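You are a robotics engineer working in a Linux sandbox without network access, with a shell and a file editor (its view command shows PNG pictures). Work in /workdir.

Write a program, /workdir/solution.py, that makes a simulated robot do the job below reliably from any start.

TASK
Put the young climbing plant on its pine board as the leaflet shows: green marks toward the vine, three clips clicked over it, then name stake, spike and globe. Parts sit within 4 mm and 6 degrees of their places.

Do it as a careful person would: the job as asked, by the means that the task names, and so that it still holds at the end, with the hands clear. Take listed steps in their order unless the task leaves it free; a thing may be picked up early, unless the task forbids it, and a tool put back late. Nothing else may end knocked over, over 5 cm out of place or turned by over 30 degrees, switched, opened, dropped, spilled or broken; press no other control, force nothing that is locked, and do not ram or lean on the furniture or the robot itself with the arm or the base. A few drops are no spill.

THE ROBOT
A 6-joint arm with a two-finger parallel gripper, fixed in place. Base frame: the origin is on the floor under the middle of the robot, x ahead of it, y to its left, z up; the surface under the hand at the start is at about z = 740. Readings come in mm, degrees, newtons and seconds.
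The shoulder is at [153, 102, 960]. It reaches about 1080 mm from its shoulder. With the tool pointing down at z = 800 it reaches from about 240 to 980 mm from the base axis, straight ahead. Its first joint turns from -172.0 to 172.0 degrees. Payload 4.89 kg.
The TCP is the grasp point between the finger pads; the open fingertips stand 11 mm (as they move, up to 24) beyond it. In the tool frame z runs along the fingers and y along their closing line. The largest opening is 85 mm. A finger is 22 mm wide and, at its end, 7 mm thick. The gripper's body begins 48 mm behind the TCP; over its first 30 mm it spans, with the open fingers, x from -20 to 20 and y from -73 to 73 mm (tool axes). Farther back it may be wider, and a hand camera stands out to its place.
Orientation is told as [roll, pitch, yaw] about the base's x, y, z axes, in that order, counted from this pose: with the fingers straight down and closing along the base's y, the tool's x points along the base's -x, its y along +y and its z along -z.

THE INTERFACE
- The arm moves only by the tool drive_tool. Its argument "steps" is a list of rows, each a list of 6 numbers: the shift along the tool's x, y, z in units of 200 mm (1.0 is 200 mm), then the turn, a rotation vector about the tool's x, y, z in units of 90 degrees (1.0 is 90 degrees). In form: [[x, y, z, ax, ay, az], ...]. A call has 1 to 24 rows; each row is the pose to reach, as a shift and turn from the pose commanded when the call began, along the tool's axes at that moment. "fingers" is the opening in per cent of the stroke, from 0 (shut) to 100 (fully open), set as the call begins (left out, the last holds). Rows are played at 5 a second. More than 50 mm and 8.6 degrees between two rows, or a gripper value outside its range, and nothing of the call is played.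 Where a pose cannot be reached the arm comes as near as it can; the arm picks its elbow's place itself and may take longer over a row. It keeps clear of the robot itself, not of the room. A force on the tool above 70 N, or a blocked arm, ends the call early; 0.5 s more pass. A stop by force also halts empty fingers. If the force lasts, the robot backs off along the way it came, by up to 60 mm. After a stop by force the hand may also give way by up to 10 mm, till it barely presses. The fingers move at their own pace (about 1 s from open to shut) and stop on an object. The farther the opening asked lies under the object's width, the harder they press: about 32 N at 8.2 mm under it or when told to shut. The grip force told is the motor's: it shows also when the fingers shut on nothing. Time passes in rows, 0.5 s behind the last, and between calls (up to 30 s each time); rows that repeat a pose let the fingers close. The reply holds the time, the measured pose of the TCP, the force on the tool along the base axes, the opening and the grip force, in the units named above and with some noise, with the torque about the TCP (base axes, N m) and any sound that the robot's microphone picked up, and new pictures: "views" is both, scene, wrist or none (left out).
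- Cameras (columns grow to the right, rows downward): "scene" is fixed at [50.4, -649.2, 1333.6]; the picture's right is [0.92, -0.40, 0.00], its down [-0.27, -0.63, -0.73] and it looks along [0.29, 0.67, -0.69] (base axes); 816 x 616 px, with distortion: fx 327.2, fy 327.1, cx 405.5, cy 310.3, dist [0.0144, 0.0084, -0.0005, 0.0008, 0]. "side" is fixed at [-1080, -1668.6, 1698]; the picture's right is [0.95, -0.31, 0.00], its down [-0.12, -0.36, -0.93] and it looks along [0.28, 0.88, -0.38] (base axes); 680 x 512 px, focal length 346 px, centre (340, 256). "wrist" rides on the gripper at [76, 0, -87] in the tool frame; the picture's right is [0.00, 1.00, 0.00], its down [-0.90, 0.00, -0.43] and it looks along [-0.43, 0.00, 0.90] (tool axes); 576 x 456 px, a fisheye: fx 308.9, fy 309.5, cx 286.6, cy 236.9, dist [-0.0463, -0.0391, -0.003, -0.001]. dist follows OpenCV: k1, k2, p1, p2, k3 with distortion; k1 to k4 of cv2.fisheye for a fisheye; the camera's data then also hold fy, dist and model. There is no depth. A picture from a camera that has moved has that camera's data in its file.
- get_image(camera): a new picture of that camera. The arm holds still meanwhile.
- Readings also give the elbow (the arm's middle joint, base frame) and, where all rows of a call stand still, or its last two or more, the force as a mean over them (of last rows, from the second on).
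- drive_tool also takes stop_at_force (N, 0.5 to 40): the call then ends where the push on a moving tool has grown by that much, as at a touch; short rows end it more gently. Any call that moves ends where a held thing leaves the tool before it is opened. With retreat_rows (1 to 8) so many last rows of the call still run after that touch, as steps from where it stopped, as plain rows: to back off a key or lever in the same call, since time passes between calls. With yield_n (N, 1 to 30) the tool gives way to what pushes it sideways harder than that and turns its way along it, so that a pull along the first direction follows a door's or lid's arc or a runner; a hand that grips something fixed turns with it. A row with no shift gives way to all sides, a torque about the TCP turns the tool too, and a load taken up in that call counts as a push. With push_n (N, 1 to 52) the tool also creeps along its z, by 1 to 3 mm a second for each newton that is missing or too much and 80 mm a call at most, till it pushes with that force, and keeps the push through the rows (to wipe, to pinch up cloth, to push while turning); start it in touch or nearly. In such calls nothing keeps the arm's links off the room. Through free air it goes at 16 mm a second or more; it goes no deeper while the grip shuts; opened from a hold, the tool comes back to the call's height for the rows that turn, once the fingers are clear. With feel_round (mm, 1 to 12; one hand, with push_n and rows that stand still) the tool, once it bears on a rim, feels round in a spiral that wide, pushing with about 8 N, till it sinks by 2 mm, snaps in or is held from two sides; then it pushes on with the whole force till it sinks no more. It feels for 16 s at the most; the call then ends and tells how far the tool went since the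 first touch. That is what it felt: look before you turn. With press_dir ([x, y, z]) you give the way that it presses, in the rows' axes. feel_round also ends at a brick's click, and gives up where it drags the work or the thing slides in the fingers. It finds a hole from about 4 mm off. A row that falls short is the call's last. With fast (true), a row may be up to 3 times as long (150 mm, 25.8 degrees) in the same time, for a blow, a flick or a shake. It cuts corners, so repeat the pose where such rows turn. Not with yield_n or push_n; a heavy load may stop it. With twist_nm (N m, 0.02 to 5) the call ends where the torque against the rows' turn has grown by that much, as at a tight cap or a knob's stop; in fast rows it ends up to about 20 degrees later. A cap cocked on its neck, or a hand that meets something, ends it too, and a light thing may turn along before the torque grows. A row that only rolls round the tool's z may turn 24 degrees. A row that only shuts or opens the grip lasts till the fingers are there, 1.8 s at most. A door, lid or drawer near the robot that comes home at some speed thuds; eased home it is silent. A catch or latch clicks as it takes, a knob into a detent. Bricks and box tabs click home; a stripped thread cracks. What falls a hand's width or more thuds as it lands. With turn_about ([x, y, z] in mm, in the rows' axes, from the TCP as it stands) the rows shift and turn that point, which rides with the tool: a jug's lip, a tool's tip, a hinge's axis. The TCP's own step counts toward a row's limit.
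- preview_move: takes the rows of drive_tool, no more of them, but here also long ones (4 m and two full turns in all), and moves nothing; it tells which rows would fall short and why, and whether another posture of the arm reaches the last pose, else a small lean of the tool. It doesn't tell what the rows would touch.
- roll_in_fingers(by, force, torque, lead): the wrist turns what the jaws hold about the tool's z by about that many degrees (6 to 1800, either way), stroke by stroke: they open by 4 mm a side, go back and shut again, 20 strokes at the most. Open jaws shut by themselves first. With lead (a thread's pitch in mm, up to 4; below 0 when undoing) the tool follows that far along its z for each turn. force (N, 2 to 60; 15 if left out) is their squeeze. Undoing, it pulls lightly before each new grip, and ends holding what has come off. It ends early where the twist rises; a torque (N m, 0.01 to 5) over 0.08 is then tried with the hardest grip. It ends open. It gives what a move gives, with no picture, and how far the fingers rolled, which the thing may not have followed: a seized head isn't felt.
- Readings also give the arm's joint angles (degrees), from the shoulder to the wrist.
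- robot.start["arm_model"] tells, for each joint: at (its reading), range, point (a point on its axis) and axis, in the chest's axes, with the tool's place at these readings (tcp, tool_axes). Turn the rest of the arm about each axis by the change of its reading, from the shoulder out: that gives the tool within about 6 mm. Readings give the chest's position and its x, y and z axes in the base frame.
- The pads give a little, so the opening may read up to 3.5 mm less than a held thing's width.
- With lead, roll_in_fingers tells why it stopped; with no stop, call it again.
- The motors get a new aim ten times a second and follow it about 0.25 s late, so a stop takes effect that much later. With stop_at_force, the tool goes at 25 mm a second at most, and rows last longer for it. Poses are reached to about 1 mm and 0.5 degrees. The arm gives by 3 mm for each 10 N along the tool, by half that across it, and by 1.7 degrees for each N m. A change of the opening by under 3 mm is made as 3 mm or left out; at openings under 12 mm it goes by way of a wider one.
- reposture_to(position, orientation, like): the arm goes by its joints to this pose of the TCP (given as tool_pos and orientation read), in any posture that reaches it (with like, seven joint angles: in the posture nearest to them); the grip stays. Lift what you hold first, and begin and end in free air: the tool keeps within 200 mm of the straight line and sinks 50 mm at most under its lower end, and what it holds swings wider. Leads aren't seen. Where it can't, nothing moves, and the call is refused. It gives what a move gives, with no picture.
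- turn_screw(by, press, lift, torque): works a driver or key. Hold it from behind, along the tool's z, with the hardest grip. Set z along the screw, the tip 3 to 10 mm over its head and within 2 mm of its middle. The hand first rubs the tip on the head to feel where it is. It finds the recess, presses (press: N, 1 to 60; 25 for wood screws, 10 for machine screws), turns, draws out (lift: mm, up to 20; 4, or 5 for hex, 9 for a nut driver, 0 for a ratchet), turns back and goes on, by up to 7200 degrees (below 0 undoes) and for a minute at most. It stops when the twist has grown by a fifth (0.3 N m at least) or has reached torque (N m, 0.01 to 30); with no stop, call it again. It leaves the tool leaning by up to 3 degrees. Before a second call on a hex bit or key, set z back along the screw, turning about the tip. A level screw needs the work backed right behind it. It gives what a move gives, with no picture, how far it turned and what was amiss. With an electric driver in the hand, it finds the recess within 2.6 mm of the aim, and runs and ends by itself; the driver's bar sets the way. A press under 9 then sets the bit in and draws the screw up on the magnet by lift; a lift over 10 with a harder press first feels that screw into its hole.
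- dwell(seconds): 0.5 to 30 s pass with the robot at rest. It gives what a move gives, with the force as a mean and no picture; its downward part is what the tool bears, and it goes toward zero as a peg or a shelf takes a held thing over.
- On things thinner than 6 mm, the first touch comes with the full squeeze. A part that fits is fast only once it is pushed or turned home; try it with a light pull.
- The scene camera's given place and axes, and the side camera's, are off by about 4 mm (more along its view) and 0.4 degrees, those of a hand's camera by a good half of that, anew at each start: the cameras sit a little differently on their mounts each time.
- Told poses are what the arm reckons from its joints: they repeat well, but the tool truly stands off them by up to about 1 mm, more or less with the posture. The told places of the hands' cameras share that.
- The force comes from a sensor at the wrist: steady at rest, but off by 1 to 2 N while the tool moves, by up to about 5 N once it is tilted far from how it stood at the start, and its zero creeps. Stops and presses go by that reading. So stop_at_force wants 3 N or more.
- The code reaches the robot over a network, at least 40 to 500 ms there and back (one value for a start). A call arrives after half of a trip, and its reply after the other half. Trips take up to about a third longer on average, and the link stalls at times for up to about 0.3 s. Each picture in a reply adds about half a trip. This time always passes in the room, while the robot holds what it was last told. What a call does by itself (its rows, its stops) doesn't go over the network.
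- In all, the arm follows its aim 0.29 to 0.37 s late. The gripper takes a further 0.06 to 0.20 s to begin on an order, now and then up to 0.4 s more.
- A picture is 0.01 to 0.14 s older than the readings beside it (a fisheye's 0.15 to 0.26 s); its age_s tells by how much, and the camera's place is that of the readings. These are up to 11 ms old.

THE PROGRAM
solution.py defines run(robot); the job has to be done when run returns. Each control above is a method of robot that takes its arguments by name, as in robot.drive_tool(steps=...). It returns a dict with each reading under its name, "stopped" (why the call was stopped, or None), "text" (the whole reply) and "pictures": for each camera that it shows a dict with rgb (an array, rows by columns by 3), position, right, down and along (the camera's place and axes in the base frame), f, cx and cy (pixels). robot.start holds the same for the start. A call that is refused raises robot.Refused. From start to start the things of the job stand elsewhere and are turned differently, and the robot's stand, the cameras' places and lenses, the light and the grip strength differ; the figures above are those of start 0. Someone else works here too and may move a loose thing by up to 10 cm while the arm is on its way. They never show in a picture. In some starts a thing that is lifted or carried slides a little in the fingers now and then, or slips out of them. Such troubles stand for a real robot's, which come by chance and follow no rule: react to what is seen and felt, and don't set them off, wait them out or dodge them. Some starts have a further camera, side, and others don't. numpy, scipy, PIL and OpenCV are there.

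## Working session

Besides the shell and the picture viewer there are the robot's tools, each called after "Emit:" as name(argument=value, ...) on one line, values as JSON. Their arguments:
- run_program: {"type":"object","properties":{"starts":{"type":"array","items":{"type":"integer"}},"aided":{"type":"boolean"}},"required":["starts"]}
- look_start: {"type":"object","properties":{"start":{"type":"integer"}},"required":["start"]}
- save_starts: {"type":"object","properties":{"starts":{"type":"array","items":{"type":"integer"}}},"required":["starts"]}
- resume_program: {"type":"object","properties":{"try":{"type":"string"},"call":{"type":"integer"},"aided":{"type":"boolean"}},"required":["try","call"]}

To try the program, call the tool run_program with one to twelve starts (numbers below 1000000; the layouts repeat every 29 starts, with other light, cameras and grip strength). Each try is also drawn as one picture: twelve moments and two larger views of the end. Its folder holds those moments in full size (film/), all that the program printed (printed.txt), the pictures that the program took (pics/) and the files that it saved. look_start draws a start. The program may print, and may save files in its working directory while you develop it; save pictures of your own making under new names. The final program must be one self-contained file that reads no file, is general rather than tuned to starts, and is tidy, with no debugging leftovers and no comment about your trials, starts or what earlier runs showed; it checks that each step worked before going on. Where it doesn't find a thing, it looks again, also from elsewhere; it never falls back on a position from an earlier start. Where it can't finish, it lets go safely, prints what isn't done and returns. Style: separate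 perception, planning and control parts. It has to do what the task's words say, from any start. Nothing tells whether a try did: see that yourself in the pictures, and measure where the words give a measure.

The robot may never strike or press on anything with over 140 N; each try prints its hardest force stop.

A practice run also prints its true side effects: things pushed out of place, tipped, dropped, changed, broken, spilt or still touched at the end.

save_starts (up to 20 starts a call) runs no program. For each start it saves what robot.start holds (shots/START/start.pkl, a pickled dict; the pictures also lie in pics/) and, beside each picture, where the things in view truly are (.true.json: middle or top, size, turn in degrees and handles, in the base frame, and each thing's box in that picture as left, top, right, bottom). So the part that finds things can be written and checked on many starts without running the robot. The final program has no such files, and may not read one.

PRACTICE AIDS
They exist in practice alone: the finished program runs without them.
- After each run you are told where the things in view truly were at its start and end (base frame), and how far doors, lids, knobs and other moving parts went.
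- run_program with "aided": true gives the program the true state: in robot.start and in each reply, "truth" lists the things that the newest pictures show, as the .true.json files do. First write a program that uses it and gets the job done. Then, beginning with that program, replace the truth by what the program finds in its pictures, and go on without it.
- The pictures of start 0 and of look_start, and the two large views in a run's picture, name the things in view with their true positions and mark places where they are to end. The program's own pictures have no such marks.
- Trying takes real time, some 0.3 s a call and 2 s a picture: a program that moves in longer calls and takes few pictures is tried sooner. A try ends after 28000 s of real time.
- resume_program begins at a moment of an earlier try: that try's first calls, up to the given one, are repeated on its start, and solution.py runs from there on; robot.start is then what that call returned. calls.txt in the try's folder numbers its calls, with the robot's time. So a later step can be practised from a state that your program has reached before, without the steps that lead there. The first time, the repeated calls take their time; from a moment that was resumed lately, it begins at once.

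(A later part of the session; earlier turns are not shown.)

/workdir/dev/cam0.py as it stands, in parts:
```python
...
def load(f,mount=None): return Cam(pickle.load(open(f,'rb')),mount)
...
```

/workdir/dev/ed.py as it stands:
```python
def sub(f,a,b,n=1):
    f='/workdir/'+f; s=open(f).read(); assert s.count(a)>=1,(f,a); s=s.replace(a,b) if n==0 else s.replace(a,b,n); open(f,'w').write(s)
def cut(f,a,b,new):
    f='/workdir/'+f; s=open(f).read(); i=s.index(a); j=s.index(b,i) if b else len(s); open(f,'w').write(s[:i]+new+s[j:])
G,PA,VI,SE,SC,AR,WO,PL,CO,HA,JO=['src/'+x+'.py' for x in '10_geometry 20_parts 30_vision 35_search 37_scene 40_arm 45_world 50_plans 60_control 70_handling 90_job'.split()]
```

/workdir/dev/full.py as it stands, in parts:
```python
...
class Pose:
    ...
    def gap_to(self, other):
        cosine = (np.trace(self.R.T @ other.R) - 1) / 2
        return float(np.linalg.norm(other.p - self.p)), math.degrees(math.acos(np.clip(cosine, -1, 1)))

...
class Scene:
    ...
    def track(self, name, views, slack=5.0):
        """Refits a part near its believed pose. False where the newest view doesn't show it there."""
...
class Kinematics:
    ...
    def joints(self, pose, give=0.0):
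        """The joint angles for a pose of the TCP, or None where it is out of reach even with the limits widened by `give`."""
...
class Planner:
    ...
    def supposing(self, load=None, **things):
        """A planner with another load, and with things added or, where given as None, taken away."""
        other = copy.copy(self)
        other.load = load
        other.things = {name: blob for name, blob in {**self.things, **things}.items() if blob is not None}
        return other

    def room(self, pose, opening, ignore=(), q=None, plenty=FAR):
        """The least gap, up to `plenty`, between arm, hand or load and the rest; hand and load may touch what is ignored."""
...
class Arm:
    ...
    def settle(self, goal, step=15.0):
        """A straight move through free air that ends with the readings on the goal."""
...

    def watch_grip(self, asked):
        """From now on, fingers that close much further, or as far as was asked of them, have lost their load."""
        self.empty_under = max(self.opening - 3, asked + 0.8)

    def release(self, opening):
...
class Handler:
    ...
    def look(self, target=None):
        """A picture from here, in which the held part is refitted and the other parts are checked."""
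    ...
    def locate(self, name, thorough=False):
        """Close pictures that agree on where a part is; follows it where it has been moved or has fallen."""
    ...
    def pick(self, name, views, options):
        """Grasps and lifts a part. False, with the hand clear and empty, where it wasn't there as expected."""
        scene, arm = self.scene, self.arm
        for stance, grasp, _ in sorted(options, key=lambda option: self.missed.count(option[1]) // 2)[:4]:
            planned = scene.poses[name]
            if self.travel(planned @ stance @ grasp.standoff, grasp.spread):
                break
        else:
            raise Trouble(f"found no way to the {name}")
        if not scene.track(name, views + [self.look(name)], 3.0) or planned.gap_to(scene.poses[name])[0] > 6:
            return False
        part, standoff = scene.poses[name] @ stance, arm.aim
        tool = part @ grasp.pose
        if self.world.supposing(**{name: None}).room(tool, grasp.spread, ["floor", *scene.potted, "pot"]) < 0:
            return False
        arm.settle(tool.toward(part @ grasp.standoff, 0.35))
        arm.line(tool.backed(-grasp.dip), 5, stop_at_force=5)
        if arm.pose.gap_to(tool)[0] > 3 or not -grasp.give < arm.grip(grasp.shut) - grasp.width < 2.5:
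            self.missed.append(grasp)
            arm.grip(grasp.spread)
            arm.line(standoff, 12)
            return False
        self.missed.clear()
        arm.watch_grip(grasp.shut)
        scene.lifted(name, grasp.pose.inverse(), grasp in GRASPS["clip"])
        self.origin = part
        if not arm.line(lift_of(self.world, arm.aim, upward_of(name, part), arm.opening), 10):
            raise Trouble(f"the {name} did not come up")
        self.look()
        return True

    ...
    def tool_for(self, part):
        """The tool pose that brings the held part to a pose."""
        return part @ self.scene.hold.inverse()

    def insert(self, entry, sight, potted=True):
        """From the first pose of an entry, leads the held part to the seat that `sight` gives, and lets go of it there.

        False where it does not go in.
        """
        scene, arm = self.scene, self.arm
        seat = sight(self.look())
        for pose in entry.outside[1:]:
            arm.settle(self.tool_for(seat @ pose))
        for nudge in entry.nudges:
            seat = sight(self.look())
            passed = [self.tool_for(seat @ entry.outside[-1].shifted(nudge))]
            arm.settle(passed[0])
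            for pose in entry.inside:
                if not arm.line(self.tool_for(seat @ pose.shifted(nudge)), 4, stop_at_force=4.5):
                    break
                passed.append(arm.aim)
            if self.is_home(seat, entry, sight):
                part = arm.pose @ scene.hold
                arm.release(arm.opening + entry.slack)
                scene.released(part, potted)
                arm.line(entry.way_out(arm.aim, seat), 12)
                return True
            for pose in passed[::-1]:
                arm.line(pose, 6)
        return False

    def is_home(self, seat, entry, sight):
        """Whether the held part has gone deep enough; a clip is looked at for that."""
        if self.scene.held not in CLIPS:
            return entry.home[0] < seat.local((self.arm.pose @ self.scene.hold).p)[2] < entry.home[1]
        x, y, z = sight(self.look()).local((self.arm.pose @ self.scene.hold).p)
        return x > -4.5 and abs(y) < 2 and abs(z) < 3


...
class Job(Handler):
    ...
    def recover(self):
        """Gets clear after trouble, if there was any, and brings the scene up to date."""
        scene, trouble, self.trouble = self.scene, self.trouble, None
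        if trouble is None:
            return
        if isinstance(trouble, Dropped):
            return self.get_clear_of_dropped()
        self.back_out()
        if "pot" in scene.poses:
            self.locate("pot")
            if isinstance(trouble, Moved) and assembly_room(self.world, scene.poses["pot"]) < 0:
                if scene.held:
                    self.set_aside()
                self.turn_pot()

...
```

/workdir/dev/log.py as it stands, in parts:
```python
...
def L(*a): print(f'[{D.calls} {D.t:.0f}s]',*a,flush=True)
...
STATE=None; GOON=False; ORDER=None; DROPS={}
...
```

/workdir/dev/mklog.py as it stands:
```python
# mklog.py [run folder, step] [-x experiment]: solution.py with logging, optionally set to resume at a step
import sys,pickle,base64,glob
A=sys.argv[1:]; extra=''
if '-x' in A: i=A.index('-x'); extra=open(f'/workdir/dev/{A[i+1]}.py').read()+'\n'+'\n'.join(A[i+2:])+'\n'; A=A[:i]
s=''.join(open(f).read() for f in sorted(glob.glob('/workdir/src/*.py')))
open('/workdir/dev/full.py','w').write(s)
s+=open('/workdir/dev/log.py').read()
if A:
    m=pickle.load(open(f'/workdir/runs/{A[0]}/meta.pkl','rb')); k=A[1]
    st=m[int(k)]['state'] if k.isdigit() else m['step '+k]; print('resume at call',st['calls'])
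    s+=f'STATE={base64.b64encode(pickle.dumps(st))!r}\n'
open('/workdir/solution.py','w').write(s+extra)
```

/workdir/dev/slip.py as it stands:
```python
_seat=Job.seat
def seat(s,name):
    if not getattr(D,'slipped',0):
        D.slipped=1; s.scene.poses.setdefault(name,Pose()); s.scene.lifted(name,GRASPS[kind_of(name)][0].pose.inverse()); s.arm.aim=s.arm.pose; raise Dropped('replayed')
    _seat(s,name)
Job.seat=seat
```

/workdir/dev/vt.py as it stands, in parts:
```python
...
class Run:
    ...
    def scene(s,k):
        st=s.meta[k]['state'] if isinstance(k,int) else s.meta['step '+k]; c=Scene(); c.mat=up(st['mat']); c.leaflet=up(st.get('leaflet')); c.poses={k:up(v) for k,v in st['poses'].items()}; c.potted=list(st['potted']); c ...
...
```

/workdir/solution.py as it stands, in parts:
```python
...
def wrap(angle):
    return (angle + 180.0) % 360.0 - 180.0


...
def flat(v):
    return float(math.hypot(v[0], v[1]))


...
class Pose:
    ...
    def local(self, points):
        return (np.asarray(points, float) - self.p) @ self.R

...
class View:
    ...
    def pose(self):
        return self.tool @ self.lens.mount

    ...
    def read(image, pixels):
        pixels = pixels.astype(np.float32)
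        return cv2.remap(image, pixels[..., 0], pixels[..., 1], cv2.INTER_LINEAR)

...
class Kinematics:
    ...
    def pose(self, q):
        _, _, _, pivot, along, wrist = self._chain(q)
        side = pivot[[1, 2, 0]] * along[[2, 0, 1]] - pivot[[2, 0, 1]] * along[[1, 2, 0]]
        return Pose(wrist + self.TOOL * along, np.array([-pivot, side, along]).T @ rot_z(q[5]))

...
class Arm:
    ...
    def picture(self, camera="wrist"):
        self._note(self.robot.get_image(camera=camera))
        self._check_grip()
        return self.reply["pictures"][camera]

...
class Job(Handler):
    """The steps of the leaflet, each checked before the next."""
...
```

```bash
cd /workdir/dev; cat > /tmp/e.py <<'E'
from ed import *
sub(CO,'''    def watch_grip(self, asked):
        """From now on, fingers that close much further, or as far as was asked of them, have lost their load."""
        self.empty_under = max(self.opening - 3, asked + 0.8)
''','''    def watch_grip(self, asked, narrowest):
        """From now on, fingers that close under the load's narrowest width, or as far as was asked of them, have lost it."""
        self.empty_under = max(min(self.opening - 3, narrowest), asked + 0.8)
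''')
sub(HA,"arm.watch_grip(grasp.shut)","arm.watch_grip(grasp.shut, grasp.width - grasp.give)")
sub(JO,'''        if "pot" in scene.poses:
            self.locate("pot")
''','''        if "pot" in scene.poses and (isinstance(trouble, Moved) or not scene.held):
            self.locate("pot")
''')
E
PYTHONPATH=. python3 /tmp/e.py; cd ..; cat src/20_parts.py | sed -n 1,161p
```

```text
# ======================================================================================
# The kit: shapes of its parts, and where each belongs
# ======================================================================================
# Mat: origin in the middle of its top, x away from the robot; it carries wooden holders.
# Pot: origin under its middle, x from the round hole toward the board's slot.
# Board: origin at its tip, z toward its top, green marks on the -x face.
# Plant: origin under the root plug, the vine on the +x side.
# Clip: origin in its middle, the tab on the -x side, the arms toward +x.
# Stake, spike, globe: origin at the tip, z up; the stake's plate faces -x.

MAT_TOP, MAT_THICK, MAT_HALF = 749.0, 9.0, (160.0, 420.0)
POT_RIM, POT_RADIUS, SOIL = 125.0, 77.0, 109.0
NOTCHES = (145.0, 215.0, 285.0)
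BOARD_IN_POT = Pose((30, 0, 30))
PLANT_IN_POT = Pose((-16, 0, 62))
STAKE_IN_POT = Pose((-30, 47.2, 75))
SPIKE_IN_POT = Pose((-28.6, -47.2, 55))
GLOBE_IN_SPIKE = Pose((0, 0, 40))
STAKE_IN_HOLDER = Pose((-91, -350, 4))
CLIP_HOME = -13.0
CLIPS = ("clip 1", "clip 2", "clip 3")
ROUND = ("spike", "globe")
PARTS = ("pot", "board", "plant") + CLIPS + ("stake",) + ROUND

VINE = [(10, 0, 50), (24.5, 0, 70), (35, 0, 84), (36.3, 0, 104), (36.3, 0, 200), (36, 0, 285)]
STALKS = [[(30, 0, 80), (31, 10, 91), (33, 22, 104), (34, 34, 114), (36, 48, 125)],
          [(36, 0, 218), (36, 10, 226), (35, 21, 235), (33, 32, 240), (33, 44, 244)],
          [(36, 0, 285), (34, 6, 297), (32, 13, 305), (31, 21, 312)],
          [(30, 0, 80), (31, -10, 91), (32, -20, 101), (36, -30, 109), (41, -41, 116)],
          [(36, 0, 148), (35, -10, 158), (34, -21, 170), (33, -32, 179), (34, -49, 190)],
          [(36, 0, 285), (35, -8, 291), (34, -18, 299), (33, -27, 304), (32, -40, 308)]]
# Each leaf: base, tip, reach of its upper half, reach of its lower half, bow of its midrib.
LEAVES = [[(36, 48, 127), (19, 120, 78), (-3, 16, 22), (-25.5, -14, -17), (2, 0, 3)],
          [(33, 44, 244), (19, 127, 181), (-6, 20, 25), (-31.5, -16, -17.5), (2, 0, 6)],
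          [(30.5, 21.5, 312.5), (22, 67.5, 335), (-1, -6.5, 13.5), (-15, 3.5, -11.5), (0, -4.5, 0)],
          [(41, -40, 117.5), (36, -109, 79), (-2, -14.5, 22.5), (-25, 7, -15), (2, -1, 5)],
          [(34.5, -49.5, 191), (23, -128, 140), (-6, -13, 26), (-31, 15, -22), (2.5, 0, 5)],
          [(32, -40, 308), (20, -117, 260), (-2, -14.5, 26.5), (-28, 15.5, -18), (0, 0, 4.5)]]


def kind_of(name):
    return name.split()[0]


def parent_of(name):
    """What a part is put into."""
    return "board" if name in CLIPS else "spike" if name == "globe" else "pot"


def seat_of(name, poses):
    """Where a part belongs, given the pot and what is in it so far."""
    pot = poses["pot"]
    if name in CLIPS:
        return poses["board"] @ Pose((CLIP_HOME, 0, NOTCHES[CLIPS.index(name)]))
    if name in ROUND:
        seat = Pose(poses["spike"](GLOBE_IN_SPIKE.p) if name == "globe" else pot(SPIKE_IN_POT.p), pot.R)
        return seat @ Pose(R=rot_z(-21))
    return pot @ {"board": BOARD_IN_POT, "plant": PLANT_IN_POT, "stake": STAKE_IN_POT}[name]


def misfit(name, poses):
    """How far a part is from its place, and by how much it is turned."""
    error = seat_of(name, poses).inverse() @ poses[name]
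    return float(np.linalg.norm(error.p)), error.tilt if name in ROUND else Pose().gap_to(error)[1]


def leaf_lines(leaf, count=11):
    """The midrib and the two edges of a leaf."""
    base, tip, upper, lower, bow = np.array(leaf, float)
    s = np.linspace(0, 1, count)[:, None]
    width = np.abs(np.sin(np.pi * s ** 0.8)) ** 0.9
    midrib = base + s * (tip - base) + 4 * s * (1 - s) * bow
    return midrib, midrib + width * upper, midrib + width * lower


def leaf_points(leaf):
    midrib, upper, lower = leaf_lines(leaf, 19)
    return np.vstack([spaced(rib, 6.0) for rib in zip(upper, midrib, lower)])


def board_pieces():
    levels = [(0, 7), (16, 15)]
    for notch in NOTCHES:
        levels += [(notch - 8.75, 15), (notch - 8.75, 13), (notch + 8.75, 13), (notch + 8.75, 15)]
    levels += [(400, 15)]
    pieces = []
    for low, high in zip(levels, levels[1:]):
        if high[0] > low[0]:
            cuts = spaced([low, high], 32.0)
            pieces += [extruded([(-u, a), (u, a), (v, b), (-v, b)], -6, 6, 0) for (a, u), (b, v) in zip(cuts, cuts[1:])]
    return pieces


def clip_pieces():
    half = [[(-7, 6), (-7, 12), (-2.5, 16.6), (-0.5, 16.6), (-0.5, 9.3), (-3.5, 6)],
            [(-0.5, 9.3), (-0.5, 16.6), (6.3, 16.6), (6.3, 9.3)],
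            [(6.3, 13.3), (6.3, 16.6), (21, 16.6), (21, 13.3)]]
    outlines = [[(-21, -6), (-21, 6), (-3.5, 6), (-3.5, -6)]] + half + [np.array(outline) * (1, -1) for outline in half]
    return [extruded(outline, -7, 7) for outline in outlines]


def leaf_pieces(leaf):
    midrib, upper, lower = leaf_lines(leaf, 7)
    return [np.vstack([midrib, edge, midrib + (0.3, 0, 0.3)]) for edge in (upper, lower)]


def pot_walls():
    profile = [(75, 0, SOIL), (76, 0, SOIL), (72.5, 0, POT_RIM - 2), (72.5, 0, POT_RIM), (POT_RADIUS, 0, POT_RIM)]
    ribs = [np.array(profile) @ rot_z(yaw).T for yaw in range(0, 361, 15)]
    return [turned([(60, 0), (72, SOIL)])] + [np.vstack(pair) for pair in zip(ribs, ribs[1:])]


def patch(x, y, half_x, half_y, z, height=0.05):
    """A flat rectangle, such as the mouth of a slot, or a block."""
    return extruded([(x + u * half_x, y + v * half_y) for u in (-1, 1) for v in (-1, 1)], z, z + height)


def disc(x, y, radius, z):
    return turned([(radius, z), (radius, z + 0.05)], 24 + int(radius) // 2) + (x, y, 0)


def coloured(colour, pieces):
    return [(colour, piece) for piece in pieces]


PLUG = turned([(20, 0), (25.8, 51)], 36)
BALL = turned([(24 * math.sin(a), 72 - 24 * math.cos(a)) for a in np.radians(np.arange(7.5, 180, 15))])
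MARKS = [extruded([(u * 12, notch + v * 5.75) for u in (-1, 1) for v in (-1, 1)], -6.05, -6, 0)
         for notch in NOTCHES]
HOLES = [patch(30.1, 0, 6.7, 15.7, SOIL), disc(-16.1, 0, 26.5, SOIL),
         patch(-30, 47.2, 3.75, 7.75, SOIL), disc(-28.6, -47.2, 12.65, SOIL)]
HOLDERS = [patch(-110, 90, 24, 6, 0, 12), patch(-110, 330, 24, 6, 0, 12), patch(-91, -350, 12, 17, 0, 22),
           turned([(31.5, 0), (31.5, 20)]) + (31, 251, 0), turned([(17, 0), (17, 34)]) + (40, -190, 0),
           turned([(14.5, 0), (14.5, 30)]) + (40, -291, 0)]
PIECES = {
    "holders": coloured("wood", HOLDERS),
    "open pads": coloured("dark", [patch(0, side * 43.6, 11, 0.72, -24.9, 37) for side in (-1, 1)]),
    "leaflet": [("print", extruded([(-8, 0), (3, 0), (210, 290), (204, 290)], -228, 228, 1))],
    "mat": [("grey", patch(0, 0, *MAT_HALF, -0.05))],
    "pot": coloured("hole", HOLES) + [("soil", disc(0, 0, 73.5, SOIL))] + coloured("wall", pot_walls()),
    "board": coloured("pale", board_pieces()) + coloured("green", MARKS),
    "plant": ([("dark", PLUG)] + coloured("green", [rod(a, b, 2.8) for a, b in zip(VINE, VINE[1:])])
              + coloured("leaf", [piece for leaf in LEAVES for piece in leaf_pieces(leaf)])),
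    "clip": coloured("green", clip_pieces()),
    "stake": coloured("pale", [extruded([(-2, 0), (2, 0), (6, 5), (6, 60), (-6, 60), (-6, 5)], -1, 1, 0),
                               extruded([(-23, 60), (23, 60), (23, 88), (-23, 88)], -1, 1, 0)]),
    "spike": coloured("clay", [turned([(3.5, 0), (4.3, 2), (11.5, 56)]), turned([(14, 55.5), (15, 57), (15, 77), (14, 78)])]),
    "globe": coloured("blue", [turned([(4.5, 0), (6.5, 3), (6.7, 50)]), BALL]),
}

BLOBS = {name: Blob(skin([piece for _, piece in PIECES[name]], 4.5), 0.5) for name in ("clip", "stake", "spike", "globe")}
BLOBS["stake"] = Blob(BLOBS["stake"].points * (0, 1, 1), 1.0)
BLOBS["board"] = Blob(skin(board_pieces(), 7.0), 1.0)
BLOBS["pot"] = (Blob(turned(np.linspace((60, 0), (72, SOIL), 12), 44), 1.0)
                .joined(Blob(turned([(74, POT_RIM - 9), (75, POT_RIM - 2)], 80), 2.0)))
FOLIAGE = (Blob(np.vstack([spaced(stalk, 4.0) for stalk in STALKS]), 2.0)
           .joined(Blob(np.vstack([leaf_points(leaf) for leaf in LEAVES]), 0.0)))
BLOBS["plant"] = Blob(skin([PLUG], 7.0), 0.5).joined(Blob(spaced(VINE, 4.0), 3.2)).joined(FOLIAGE)
HOLDER_BLOBS = [Blob(skin([holder], 6.0), 1.0) for holder in HOLDERS]
```

```bash
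cd /workdir; cat > dev/mkdrop.py <<'E'
# mkdrop.py extra.py [lines]: logging build that resumes right after the plant has left the fingers, for any of the runs below
import sys,pickle,base64,glob
RUNS=open('/workdir/dev/dropruns.txt').read().split()
s=''.join(open(f).read() for f in sorted(glob.glob('/workdir/src/*.py')))+open('/workdir/dev/log.py').read()
S=[pickle.load(open(f'/workdir/runs/{r}/meta.pkl','rb'))['step plant'] for r in RUNS]
s+=f'STATES={base64.b64encode(pickle.dumps(S))!r}\n'+'''
_run2=run
def run(robot):
    global STATE
    st=min(pickle.loads(base64.b64decode(STATES)),key=lambda st:flat(st['poses']['plant'][0]-robot.start['tool_pos'])); STATE=base64.b64encode(pickle.dumps(st)); _run2(robot)
ORDER=['plant']
def tell(j,tag,wrist=False):
    if wrist: j.arm.picture()
    j.arm.picture('scene'); M=j.scene.mat
    for t in j.arm.reply.get('truth') or []:
        if 'climb' in t['name']: L('TRUTH',tag,'centre-ring',M.local(t['centre'])-(31,251,0),'tilt',t['tilt'],'yaw',round(wrap(t['yaw']+90-M.yaw)),'tcp',M.local(j.arm.pose.p)-(31,251,0))
'''+open('/workdir/dev/slip.py').read()+open(f'/workdir/dev/{sys.argv[1]}.py').read()+'\n'+'\n'.join(sys.argv[2:])+'\n'
open('/workdir/solution.py','w').write(s)
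E
echo "034_start1 040_start7 058_start0 058_start21 058_start23 058_start24" > dev/dropruns.txt
cat > dev/d1.py <<'E'
def gc(j):
    tell(j,'after',True); raise SystemExit
Job.get_clear_of_dropped=gc
_r3=run
def run(robot):
    try: _r3(robot)
    except SystemExit: pass
E
python3 dev/mkdrop.py d1; grep -n -A1 "FORCED DROP plant" runs/058*/printed.txt | grep FORCED | cut -c1-100
```

```text
runs/058_start0/printed.txt:72:[120 258s] FORCED DROP plant [579.7 -30.7 905.3]
runs/058_start21/printed.txt:71:[102 238s] FORCED DROP plant [646.5  87.3 904.3]
runs/058_start23/printed.txt:68:[102 223s] FORCED DROP plant [550.7 182.1 903.4]
runs/058_start24/printed.txt:60:[80 187s] FORCED DROP plant [505.6 129.3 904.8]
```

Emit:
resume_program(try="034_start1", call=81, aided=true)

```text
start 1: the program ran to its end; ended at 191 s after 0 calls; force stops 0; side effects: cl plant is still touched; picture: runs/059_start1/film.png
truly, at the start (base frame, mm): filled nursery pot middle [784.0, 34.0, 811.0], turned 38.0 degrees; notched pine board middle [480.0, 125.0, 767.0], turned 44.0 degrees; young climbing plant middle [559.0, 256.0, 918.0], turned -46.0 degrees; white name stake middle [883.0, -265.0, 797.0], turned -46.0 degrees; clay watering spike middle [833.0, -85.0, 788.0], turned -22.0 degrees; blue watering globe middle [978.0, -77.0, 797.0], turned -19.0 degrees; green vine clip middle [619.0, -83.0, 756.0], turned -108.0 degrees; green vine clip middle [889.0, -312.0, 756.0], turned 103.0 degrees; green vine clip middle [879.0, -123.0, 756.0], turned -48.0 degrees; staking kit board middle [705.0, 50.0, 761.0], turned -46.0 degrees
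truly, at the end (base frame, mm): filled nursery pot middle [785.0, 36.0, 811.0], turned 11.0 degrees; notched pine board middle [779.0, 65.0, 979.0], turned 10.0 degrees; young climbing plant middle [555.0, 232.0, 907.0], turned -100.0 degrees; white name stake middle [883.0, -265.0, 797.0], turned -46.0 degrees; clay watering spike middle [833.0, -85.0, 788.0], turned -22.0 degrees; blue watering globe middle [978.0, -77.0, 797.0], turned -19.0 degrees; green vine clip middle [619.0, -83.0, 756.0], turned -108.0 degrees; green vine clip middle [889.0, -312.0, 756.0], turned 103.0 degrees; green vine clip middle [879.0, -123.0, 756.0], turned -48.0 degrees; staking kit board middle [705.0, 50.0, 761.0], turned -46.0 degrees
~~^^^^^^^^^^^^
  File "solution.py", line 2628, in attempt
    step(*names)
    ~~~~^^^^^^^^
  File "solution.py", line 2825, in seat
    D.slipped=1; s.scene.poses.setdefault(name,Pose()); s.scene.lifted(name,GRASPS[kind_of(name)][0].pose.inverse()); s.arm.aim=s.arm.pose; raise Dropped('replayed')
                                                        ~~~~~~~~~~~~~~^^^^^^^^^^^^^^^^^^^^^^^^^^^^^^^^^^^^^^^^^^^^^^
  File "solution.py", line 2751, in w
    r=old(s,*a,**k); report(s,r,*a,**k); return r
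TypeError: Scene.lifted() missing 1 required positional argument: 'by_tab'
[70 0s] END cpu 10
```

Emit:
resume_program(try="040_start7", call=118, aided=true)

```text
start 7: the program ran to its end; ended at 249 s after 0 calls; force stops 0; side effects: cl plant is still touched; picture: runs/060_start7/film.png
truly, at the start (base frame, mm): filled nursery pot middle [740.0, -162.0, 811.0], turned -19.0 degrees; notched pine board middle [578.0, 91.0, 767.0], turned 0.0 degrees; young climbing plant middle [727.0, 130.0, 918.0], turned -90.0 degrees; white name stake middle [593.0, -470.0, 797.0], turned -90.0 degrees; clay watering spike middle [579.0, -165.0, 788.0], turned 159.0 degrees; blue watering globe middle [688.0, -514.0, 797.0], turned 46.0 degrees; green vine clip middle [599.0, -530.0, 756.0], turned 22.0 degrees; green vine clip middle [621.0, -386.0, 756.0], turned -77.0 degrees; green vine clip middle [579.0, -336.0, 756.0], turned -170.0 degrees; staking kit board middle [687.0, -120.0, 761.0], turned -90.0 degrees
truly, at the end (base frame, mm): filled nursery pot middle [739.0, -162.0, 811.0], turned -14.0 degrees; notched pine board middle [746.0, -133.0, 979.0], turned -14.0 degrees; young climbing plant middle [699.0, 111.0, 931.0], turned -94.0 degrees; white name stake middle [592.0, -470.0, 797.0], turned -90.0 degrees; clay watering spike middle [579.0, -165.0, 788.0], turned 159.0 degrees; blue watering globe middle [688.0, -514.0, 797.0], turned 46.0 degrees; green vine clip middle [599.0, -530.0, 756.0], turned 22.0 degrees; green vine clip middle [656.0, 234.0, 756.0], turned -10.0 degrees; green vine clip middle [620.0, -321.0, 756.0], turned -117.0 degrees; staking kit board middle [687.0, -120.0, 761.0], turned -90.0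 degrees; label middle [779.0, 280.0, 500.0], turned -90.0 degrees; trellis kit board middle [885.0, -110.0, 583.0], turned -90.0 degrees
truly, parts that move: mailer right front ear turns from 90 (shut) to 0 (open) degrees: -0 at the start, -0 to -0 on the way, -0 at the end; mailer right inner wall turns from 90 (shut) to 0 (open) degrees: 0 at the start, 0 to 0 on the way, 0 at the end; mailer right outer wall turns from 90 (shut) to 0 (open) degrees: -0 at the start, -0 to -0 on the way, -0 at the end; mailer left front ear turns from 90 (shut) to 0 (open) degrees: -0 at the start, -0 to -0 on the way, -0 at the end; mailer left inner wall turns from 90 (shut) to 0 (open) degrees: 0 at the start, 0 to 0 on the way, 0 at the end; mailer front wall turns from 90 (shut) to 0 (open) degrees: 0 at the start, 0 to 0 on the way, 0 at the end; mailer left outer wall turns from 90 (shut) to 0 (open) degrees: -0 at the start, -0 to -0 on the way, -0 at the end
~~^^^^^^^^^^^^
  File "solution.py", line 2628, in attempt
    step(*names)
    ~~~~^^^^^^^^
  File "solution.py", line 2825, in seat
    D.slipped=1; s.scene.poses.setdefault(name,Pose()); s.scene.lifted(name,GRASPS[kind_of(name)][0].pose.inverse()); s.arm.aim=s.arm.pose; raise Dropped('replayed')
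                                                        ~~~~~~~~~~~~~~^^^^^^^^^^^^^^^^^^^^^^^^^^^^^^^^^^^^^^^^^^^^^^
  File "solution.py", line 2751, in w
    r=old(s,*a,**k); report(s,r,*a,**k); return r
TypeError: Scene.lifted() missing 1 required positional argument: 'by_tab'
[107 0s] END cpu 9
```

Emit:
resume_program(try="058_start0", call=121, aided=true)

```text
start 0: the program ran to its end; ended at 259 s after 0 calls; force stops 0; side effects: cl plant is still touched; picture: runs/061_start0/film.png
truly, at the start (base frame, mm): filled nursery pot middle [581.0, -280.0, 811.0], turned -91.0 degrees; notched pine board middle [431.0, -66.0, 767.0], turned -1.0 degrees; young climbing plant middle [580.0, -30.0, 918.0], turned -91.0 degrees; white name stake middle [435.0, -627.0, 797.0], turned -91.0 degrees; clay watering spike middle [668.0, -480.0, 788.0], turned 149.0 degrees; blue watering globe middle [529.0, -553.0, 797.0], turned -31.0 degrees; green vine clip middle [478.0, -397.0, 756.0], turned -158.0 degrees; green vine clip middle [482.0, -483.0, 756.0], turned -44.0 degrees; green vine clip middle [366.0, -449.0, 754.0], turned -92.0 degrees; staking kit board middle [536.0, -279.0, 761.0], turned -91.0 degrees; staking leaflet middle [905.0, -414.0, 873.0], turned -104.0 degrees
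truly, at the end (base frame, mm): filled nursery pot middle [581.0, -281.0, 811.0], turned -33.0 degrees; notched pine board middle [599.0, -256.0, 979.0], turned -33.0 degrees; young climbing plant middle [552.0, -30.0, 932.0], turned -89.0 degrees; white name stake middle [435.0, -627.0, 797.0], turned -91.0 degrees; clay watering spike middle [668.0, -480.0, 788.0], turned 149.0 degrees; blue watering globe middle [529.0, -553.0, 797.0], turned -31.0 degrees; green vine clip middle [441.0, -353.0, 756.0], turned -129.0 degrees; green vine clip middle [482.0, -483.0, 756.0], turned -44.0 degrees; green vine clip middle [366.0, -449.0, 754.0], turned -92.0 degrees; staking kit board middle [536.0, -279.0, 761.0], turned -91.0 degrees; label middle [629.0, 130.0, 500.0], turned -90.0 degrees
truly, parts that move: mailer right front ear turns from 90 (shut) to 0 (open) degrees: -0 at the start, -0 to -0 on the way, -0 at the end; mailer front wall turns from 90 (shut) to 0 (open) degrees: 0 at the start, 0 to 0 on the way, 0 at the end; mailer right outer wall turns from 90 (shut) to 0 (open) degrees: -0 at the start, -0 to -0 on the way, -0 at the end; mailer right inner wall turns from 90 (shut) to 0 (open) degrees: 0 at the start, 0 to 0 on the way, 0 at the end; mailer left front ear turns from 90 (shut) to 0 (open) degrees: -0 at the start, -0 to -0 on the way, -0 at the end; mailer left inner wall turns from 90 (shut) to 0 (open) degrees: 0 at the start, 0 to 0 on the way, 0 at the end; mailer left outer wall turns from 90 (shut) to 0 (open) degrees: -0 at the start, -0 to -0 on the way, -0 at the end
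~~^^^^^^^^^^^^
  File "solution.py", line 2628, in attempt
    step(*names)
    ~~~~^^^^^^^^
  File "solution.py", line 2825, in seat
    D.slipped=1; s.scene.poses.setdefault(name,Pose()); s.scene.lifted(name,GRASPS[kind_of(name)][0].pose.inverse()); s.arm.aim=s.arm.pose; raise Dropped('replayed')
                                                        ~~~~~~~~~~~~~~^^^^^^^^^^^^^^^^^^^^^^^^^^^^^^^^^^^^^^^^^^^^^^
  File "solution.py", line 2751, in w
    r=old(s,*a,**k); report(s,r,*a,**k); return r
TypeError: Scene.lifted() missing 1 required positional argument: 'by_tab'
[111 0s] END cpu 6
```

Emit:
resume_program(try="058_start23", call=103, aided=true)

```text
start 23: the program ran to its end; ended at 224 s after 0 calls; force stops 0; side effects: cl plant is still touched; picture: runs/062_start23/film.png
truly, at the start (base frame, mm): filled nursery pot middle [732.0, 11.0, 811.0], turned -45.0 degrees; notched pine board middle [474.0, 49.0, 767.0], turned 45.0 degrees; young climbing plant middle [550.0, 182.0, 918.0], turned -45.0 degrees; white name stake middle [882.0, -334.0, 797.0], turned -45.0 degrees; clay watering spike middle [804.0, -83.0, 788.0], turned -58.0 degrees; blue watering globe middle [1016.0, -268.0, 797.0], turned -52.0 degrees; green vine clip middle [831.0, -234.0, 756.0], turned -68.0 degrees; green vine clip middle [630.0, -123.0, 756.0], turned -66.0 degrees; green vine clip middle [801.0, -316.0, 756.0], turned -116.0 degrees
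truly, at the end (base frame, mm): filled nursery pot middle [734.0, 7.0, 811.0], turned 0.0 degrees; notched pine board middle [735.0, 37.0, 979.0], turned 0.0 degrees; young climbing plant middle [532.0, 162.0, 932.0], turned -48.0 degrees; white name stake middle [882.0, -334.0, 797.0], turned -45.0 degrees; clay watering spike middle [804.0, -83.0, 788.0], turned -58.0 degrees; blue watering globe middle [1016.0, -268.0, 797.0], turned -52.0 degrees; green vine clip middle [831.0, -234.0, 756.0], turned -68.0 degrees; green vine clip middle [630.0, -123.0, 756.0], turned -66.0 degrees; green vine clip middle [801.0, -316.0, 756.0], turned -116.0 degrees; staking kit board middle [700.0, -21.0, 761.0], turned -45.0 degrees
~~~^^^^^^^^^^^^
  File "solution.py", line 2628, in attempt
    step(*names)
    ~~~~^^^^^^^^
  File "solution.py", line 2825, in seat
    D.slipped=1; s.scene.poses.setdefault(name,Pose()); s.scene.lifted(name,GRASPS[kind_of(name)][0].pose.inverse()); s.arm.aim=s.arm.pose; raise Dropped('replayed')
                                                        ~~~~~~~~~~~~~~^^^^^^^^^^^^^^^^^^^^^^^^^^^^^^^^^^^^^^^^^^^^^^
  File "solution.py", line 2751, in w
    r=old(s,*a,**k); report(s,r,*a,**k); return r
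TypeError: Scene.lifted() missing 1 required positional argument: 'by_tab'
[93 0s] END cpu 3
```

```bash
cd /workdir; sed -i 's/GRASPS\[kind_of(name)\]\[0\].pose.inverse());/GRASPS[kind_of(name)][0].pose.inverse(),False);/' dev/slip.py; python3 dev/mkdrop.py d1; python3 - <<'E'
import cv2,glob,numpy as np
ims=[]
for r in ('059_start1','060_start7','061_start0','062_start23'):
    f=sorted(glob.glob(f'/workdir/runs/{r}/film/*.png'))[-1]; im=cv2.imread(f); print(im.shape); ims.append(im)
a=cv2.imread('/workdir/runs/060_start7/film.png'); print(a.shape)
ims=[cv2.imread(f'/workdir/runs/{r}/film.png')[600:,:] for r in ('059_start1','060_start7','061_start0','062_start23')]
cv2.imwrite('/workdir/v/a.png',np.vstack([np.hstack([i[:,40:600],i[:,690:1230]]) for i in ims]))
E
```

```text
(400, 640, 3)
(400, 640, 3)
(400, 640, 3)
(400, 640, 3)
(1000, 1280, 3)
```

View /workdir/v/a.png

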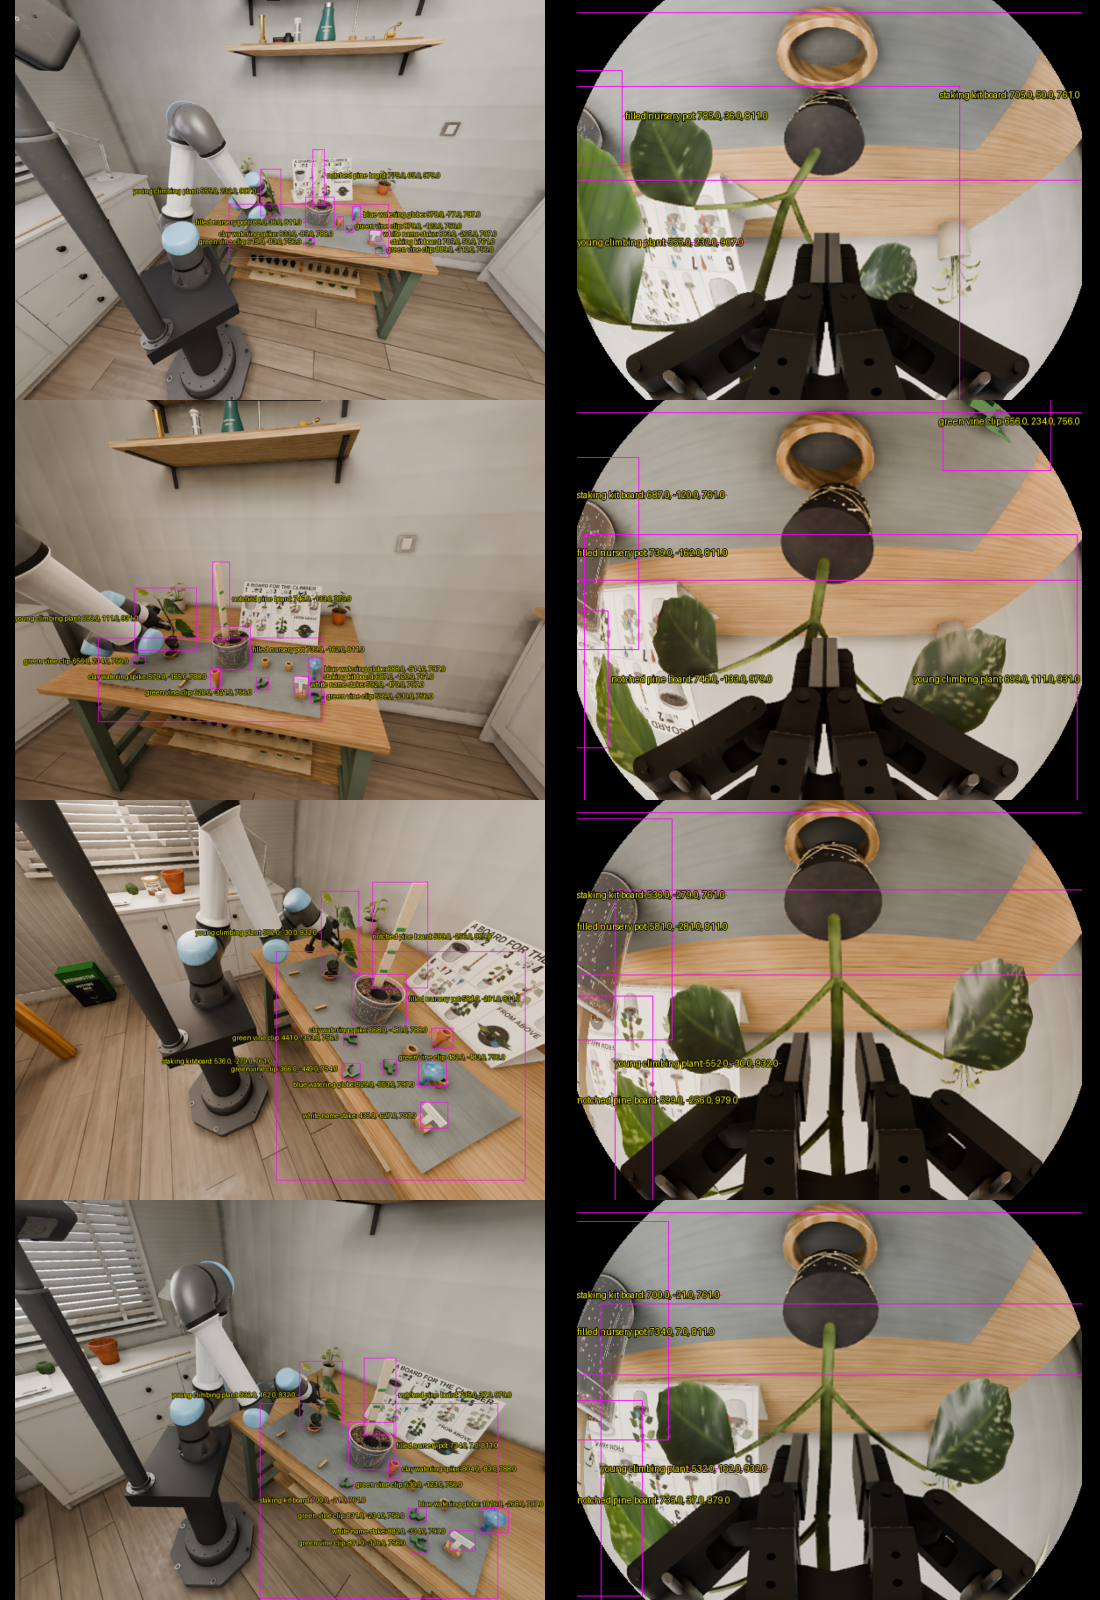

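```bash
cd /workdir/dev; cat > /tmp/e.py <<'E'
from ed import *
sub(HA,'''        seat = sight(self.look())
        for pose in entry.outside[1:]:
            arm.settle(self.tool_for(seat @ pose))
        for nudge in entry.nudges:
            seat = sight(self.look())
            passed''','''        seat = sight(self.look())
        if not self.can_lead(seat, entry):
            return False
        for pose in entry.outside[1:]:
            arm.settle(self.tool_for(seat @ pose))
        for nudge in entry.nudges:
            seat = sight(self.look())
            if not self.can_lead(seat, entry):
                return False
            passed''')
sub(HA,'''    def is_home(self''','''    def can_lead(self, seat, entry):
        """Whether the arm's links stay free on the way to a seat, the way the part now sits in the fingers."""
        world = self.world.supposing()
        tools = [self.tool_for(seat @ pose) for pose in (entry.outside[-1], entry.inside[-1])]
        return all(world.kin.joints(tool, 4) is not None
                   and world.room(tool, self.arm.opening, list(world.things), world.kin.joints(tool, 4), 1) > 0 for tool in tools)

    def is_home(self''')
sub(HA,'''        if not scene.track(name, views + [self.look(name)], 3.0) or planned.gap_to(scene.poses[name])[0] > 6:
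            return False
''','''        if not scene.track(name, views + [self.look(name)], 3.0):
            self.missed.append(grasp)
            return False
        if planned.gap_to(scene.poses[name])[0] > 6:
            return False
''')
E
PYTHONPATH=. python3 /tmp/e.py; cd ..; python3 dev/mklog.py
```

```text
(no output)
```

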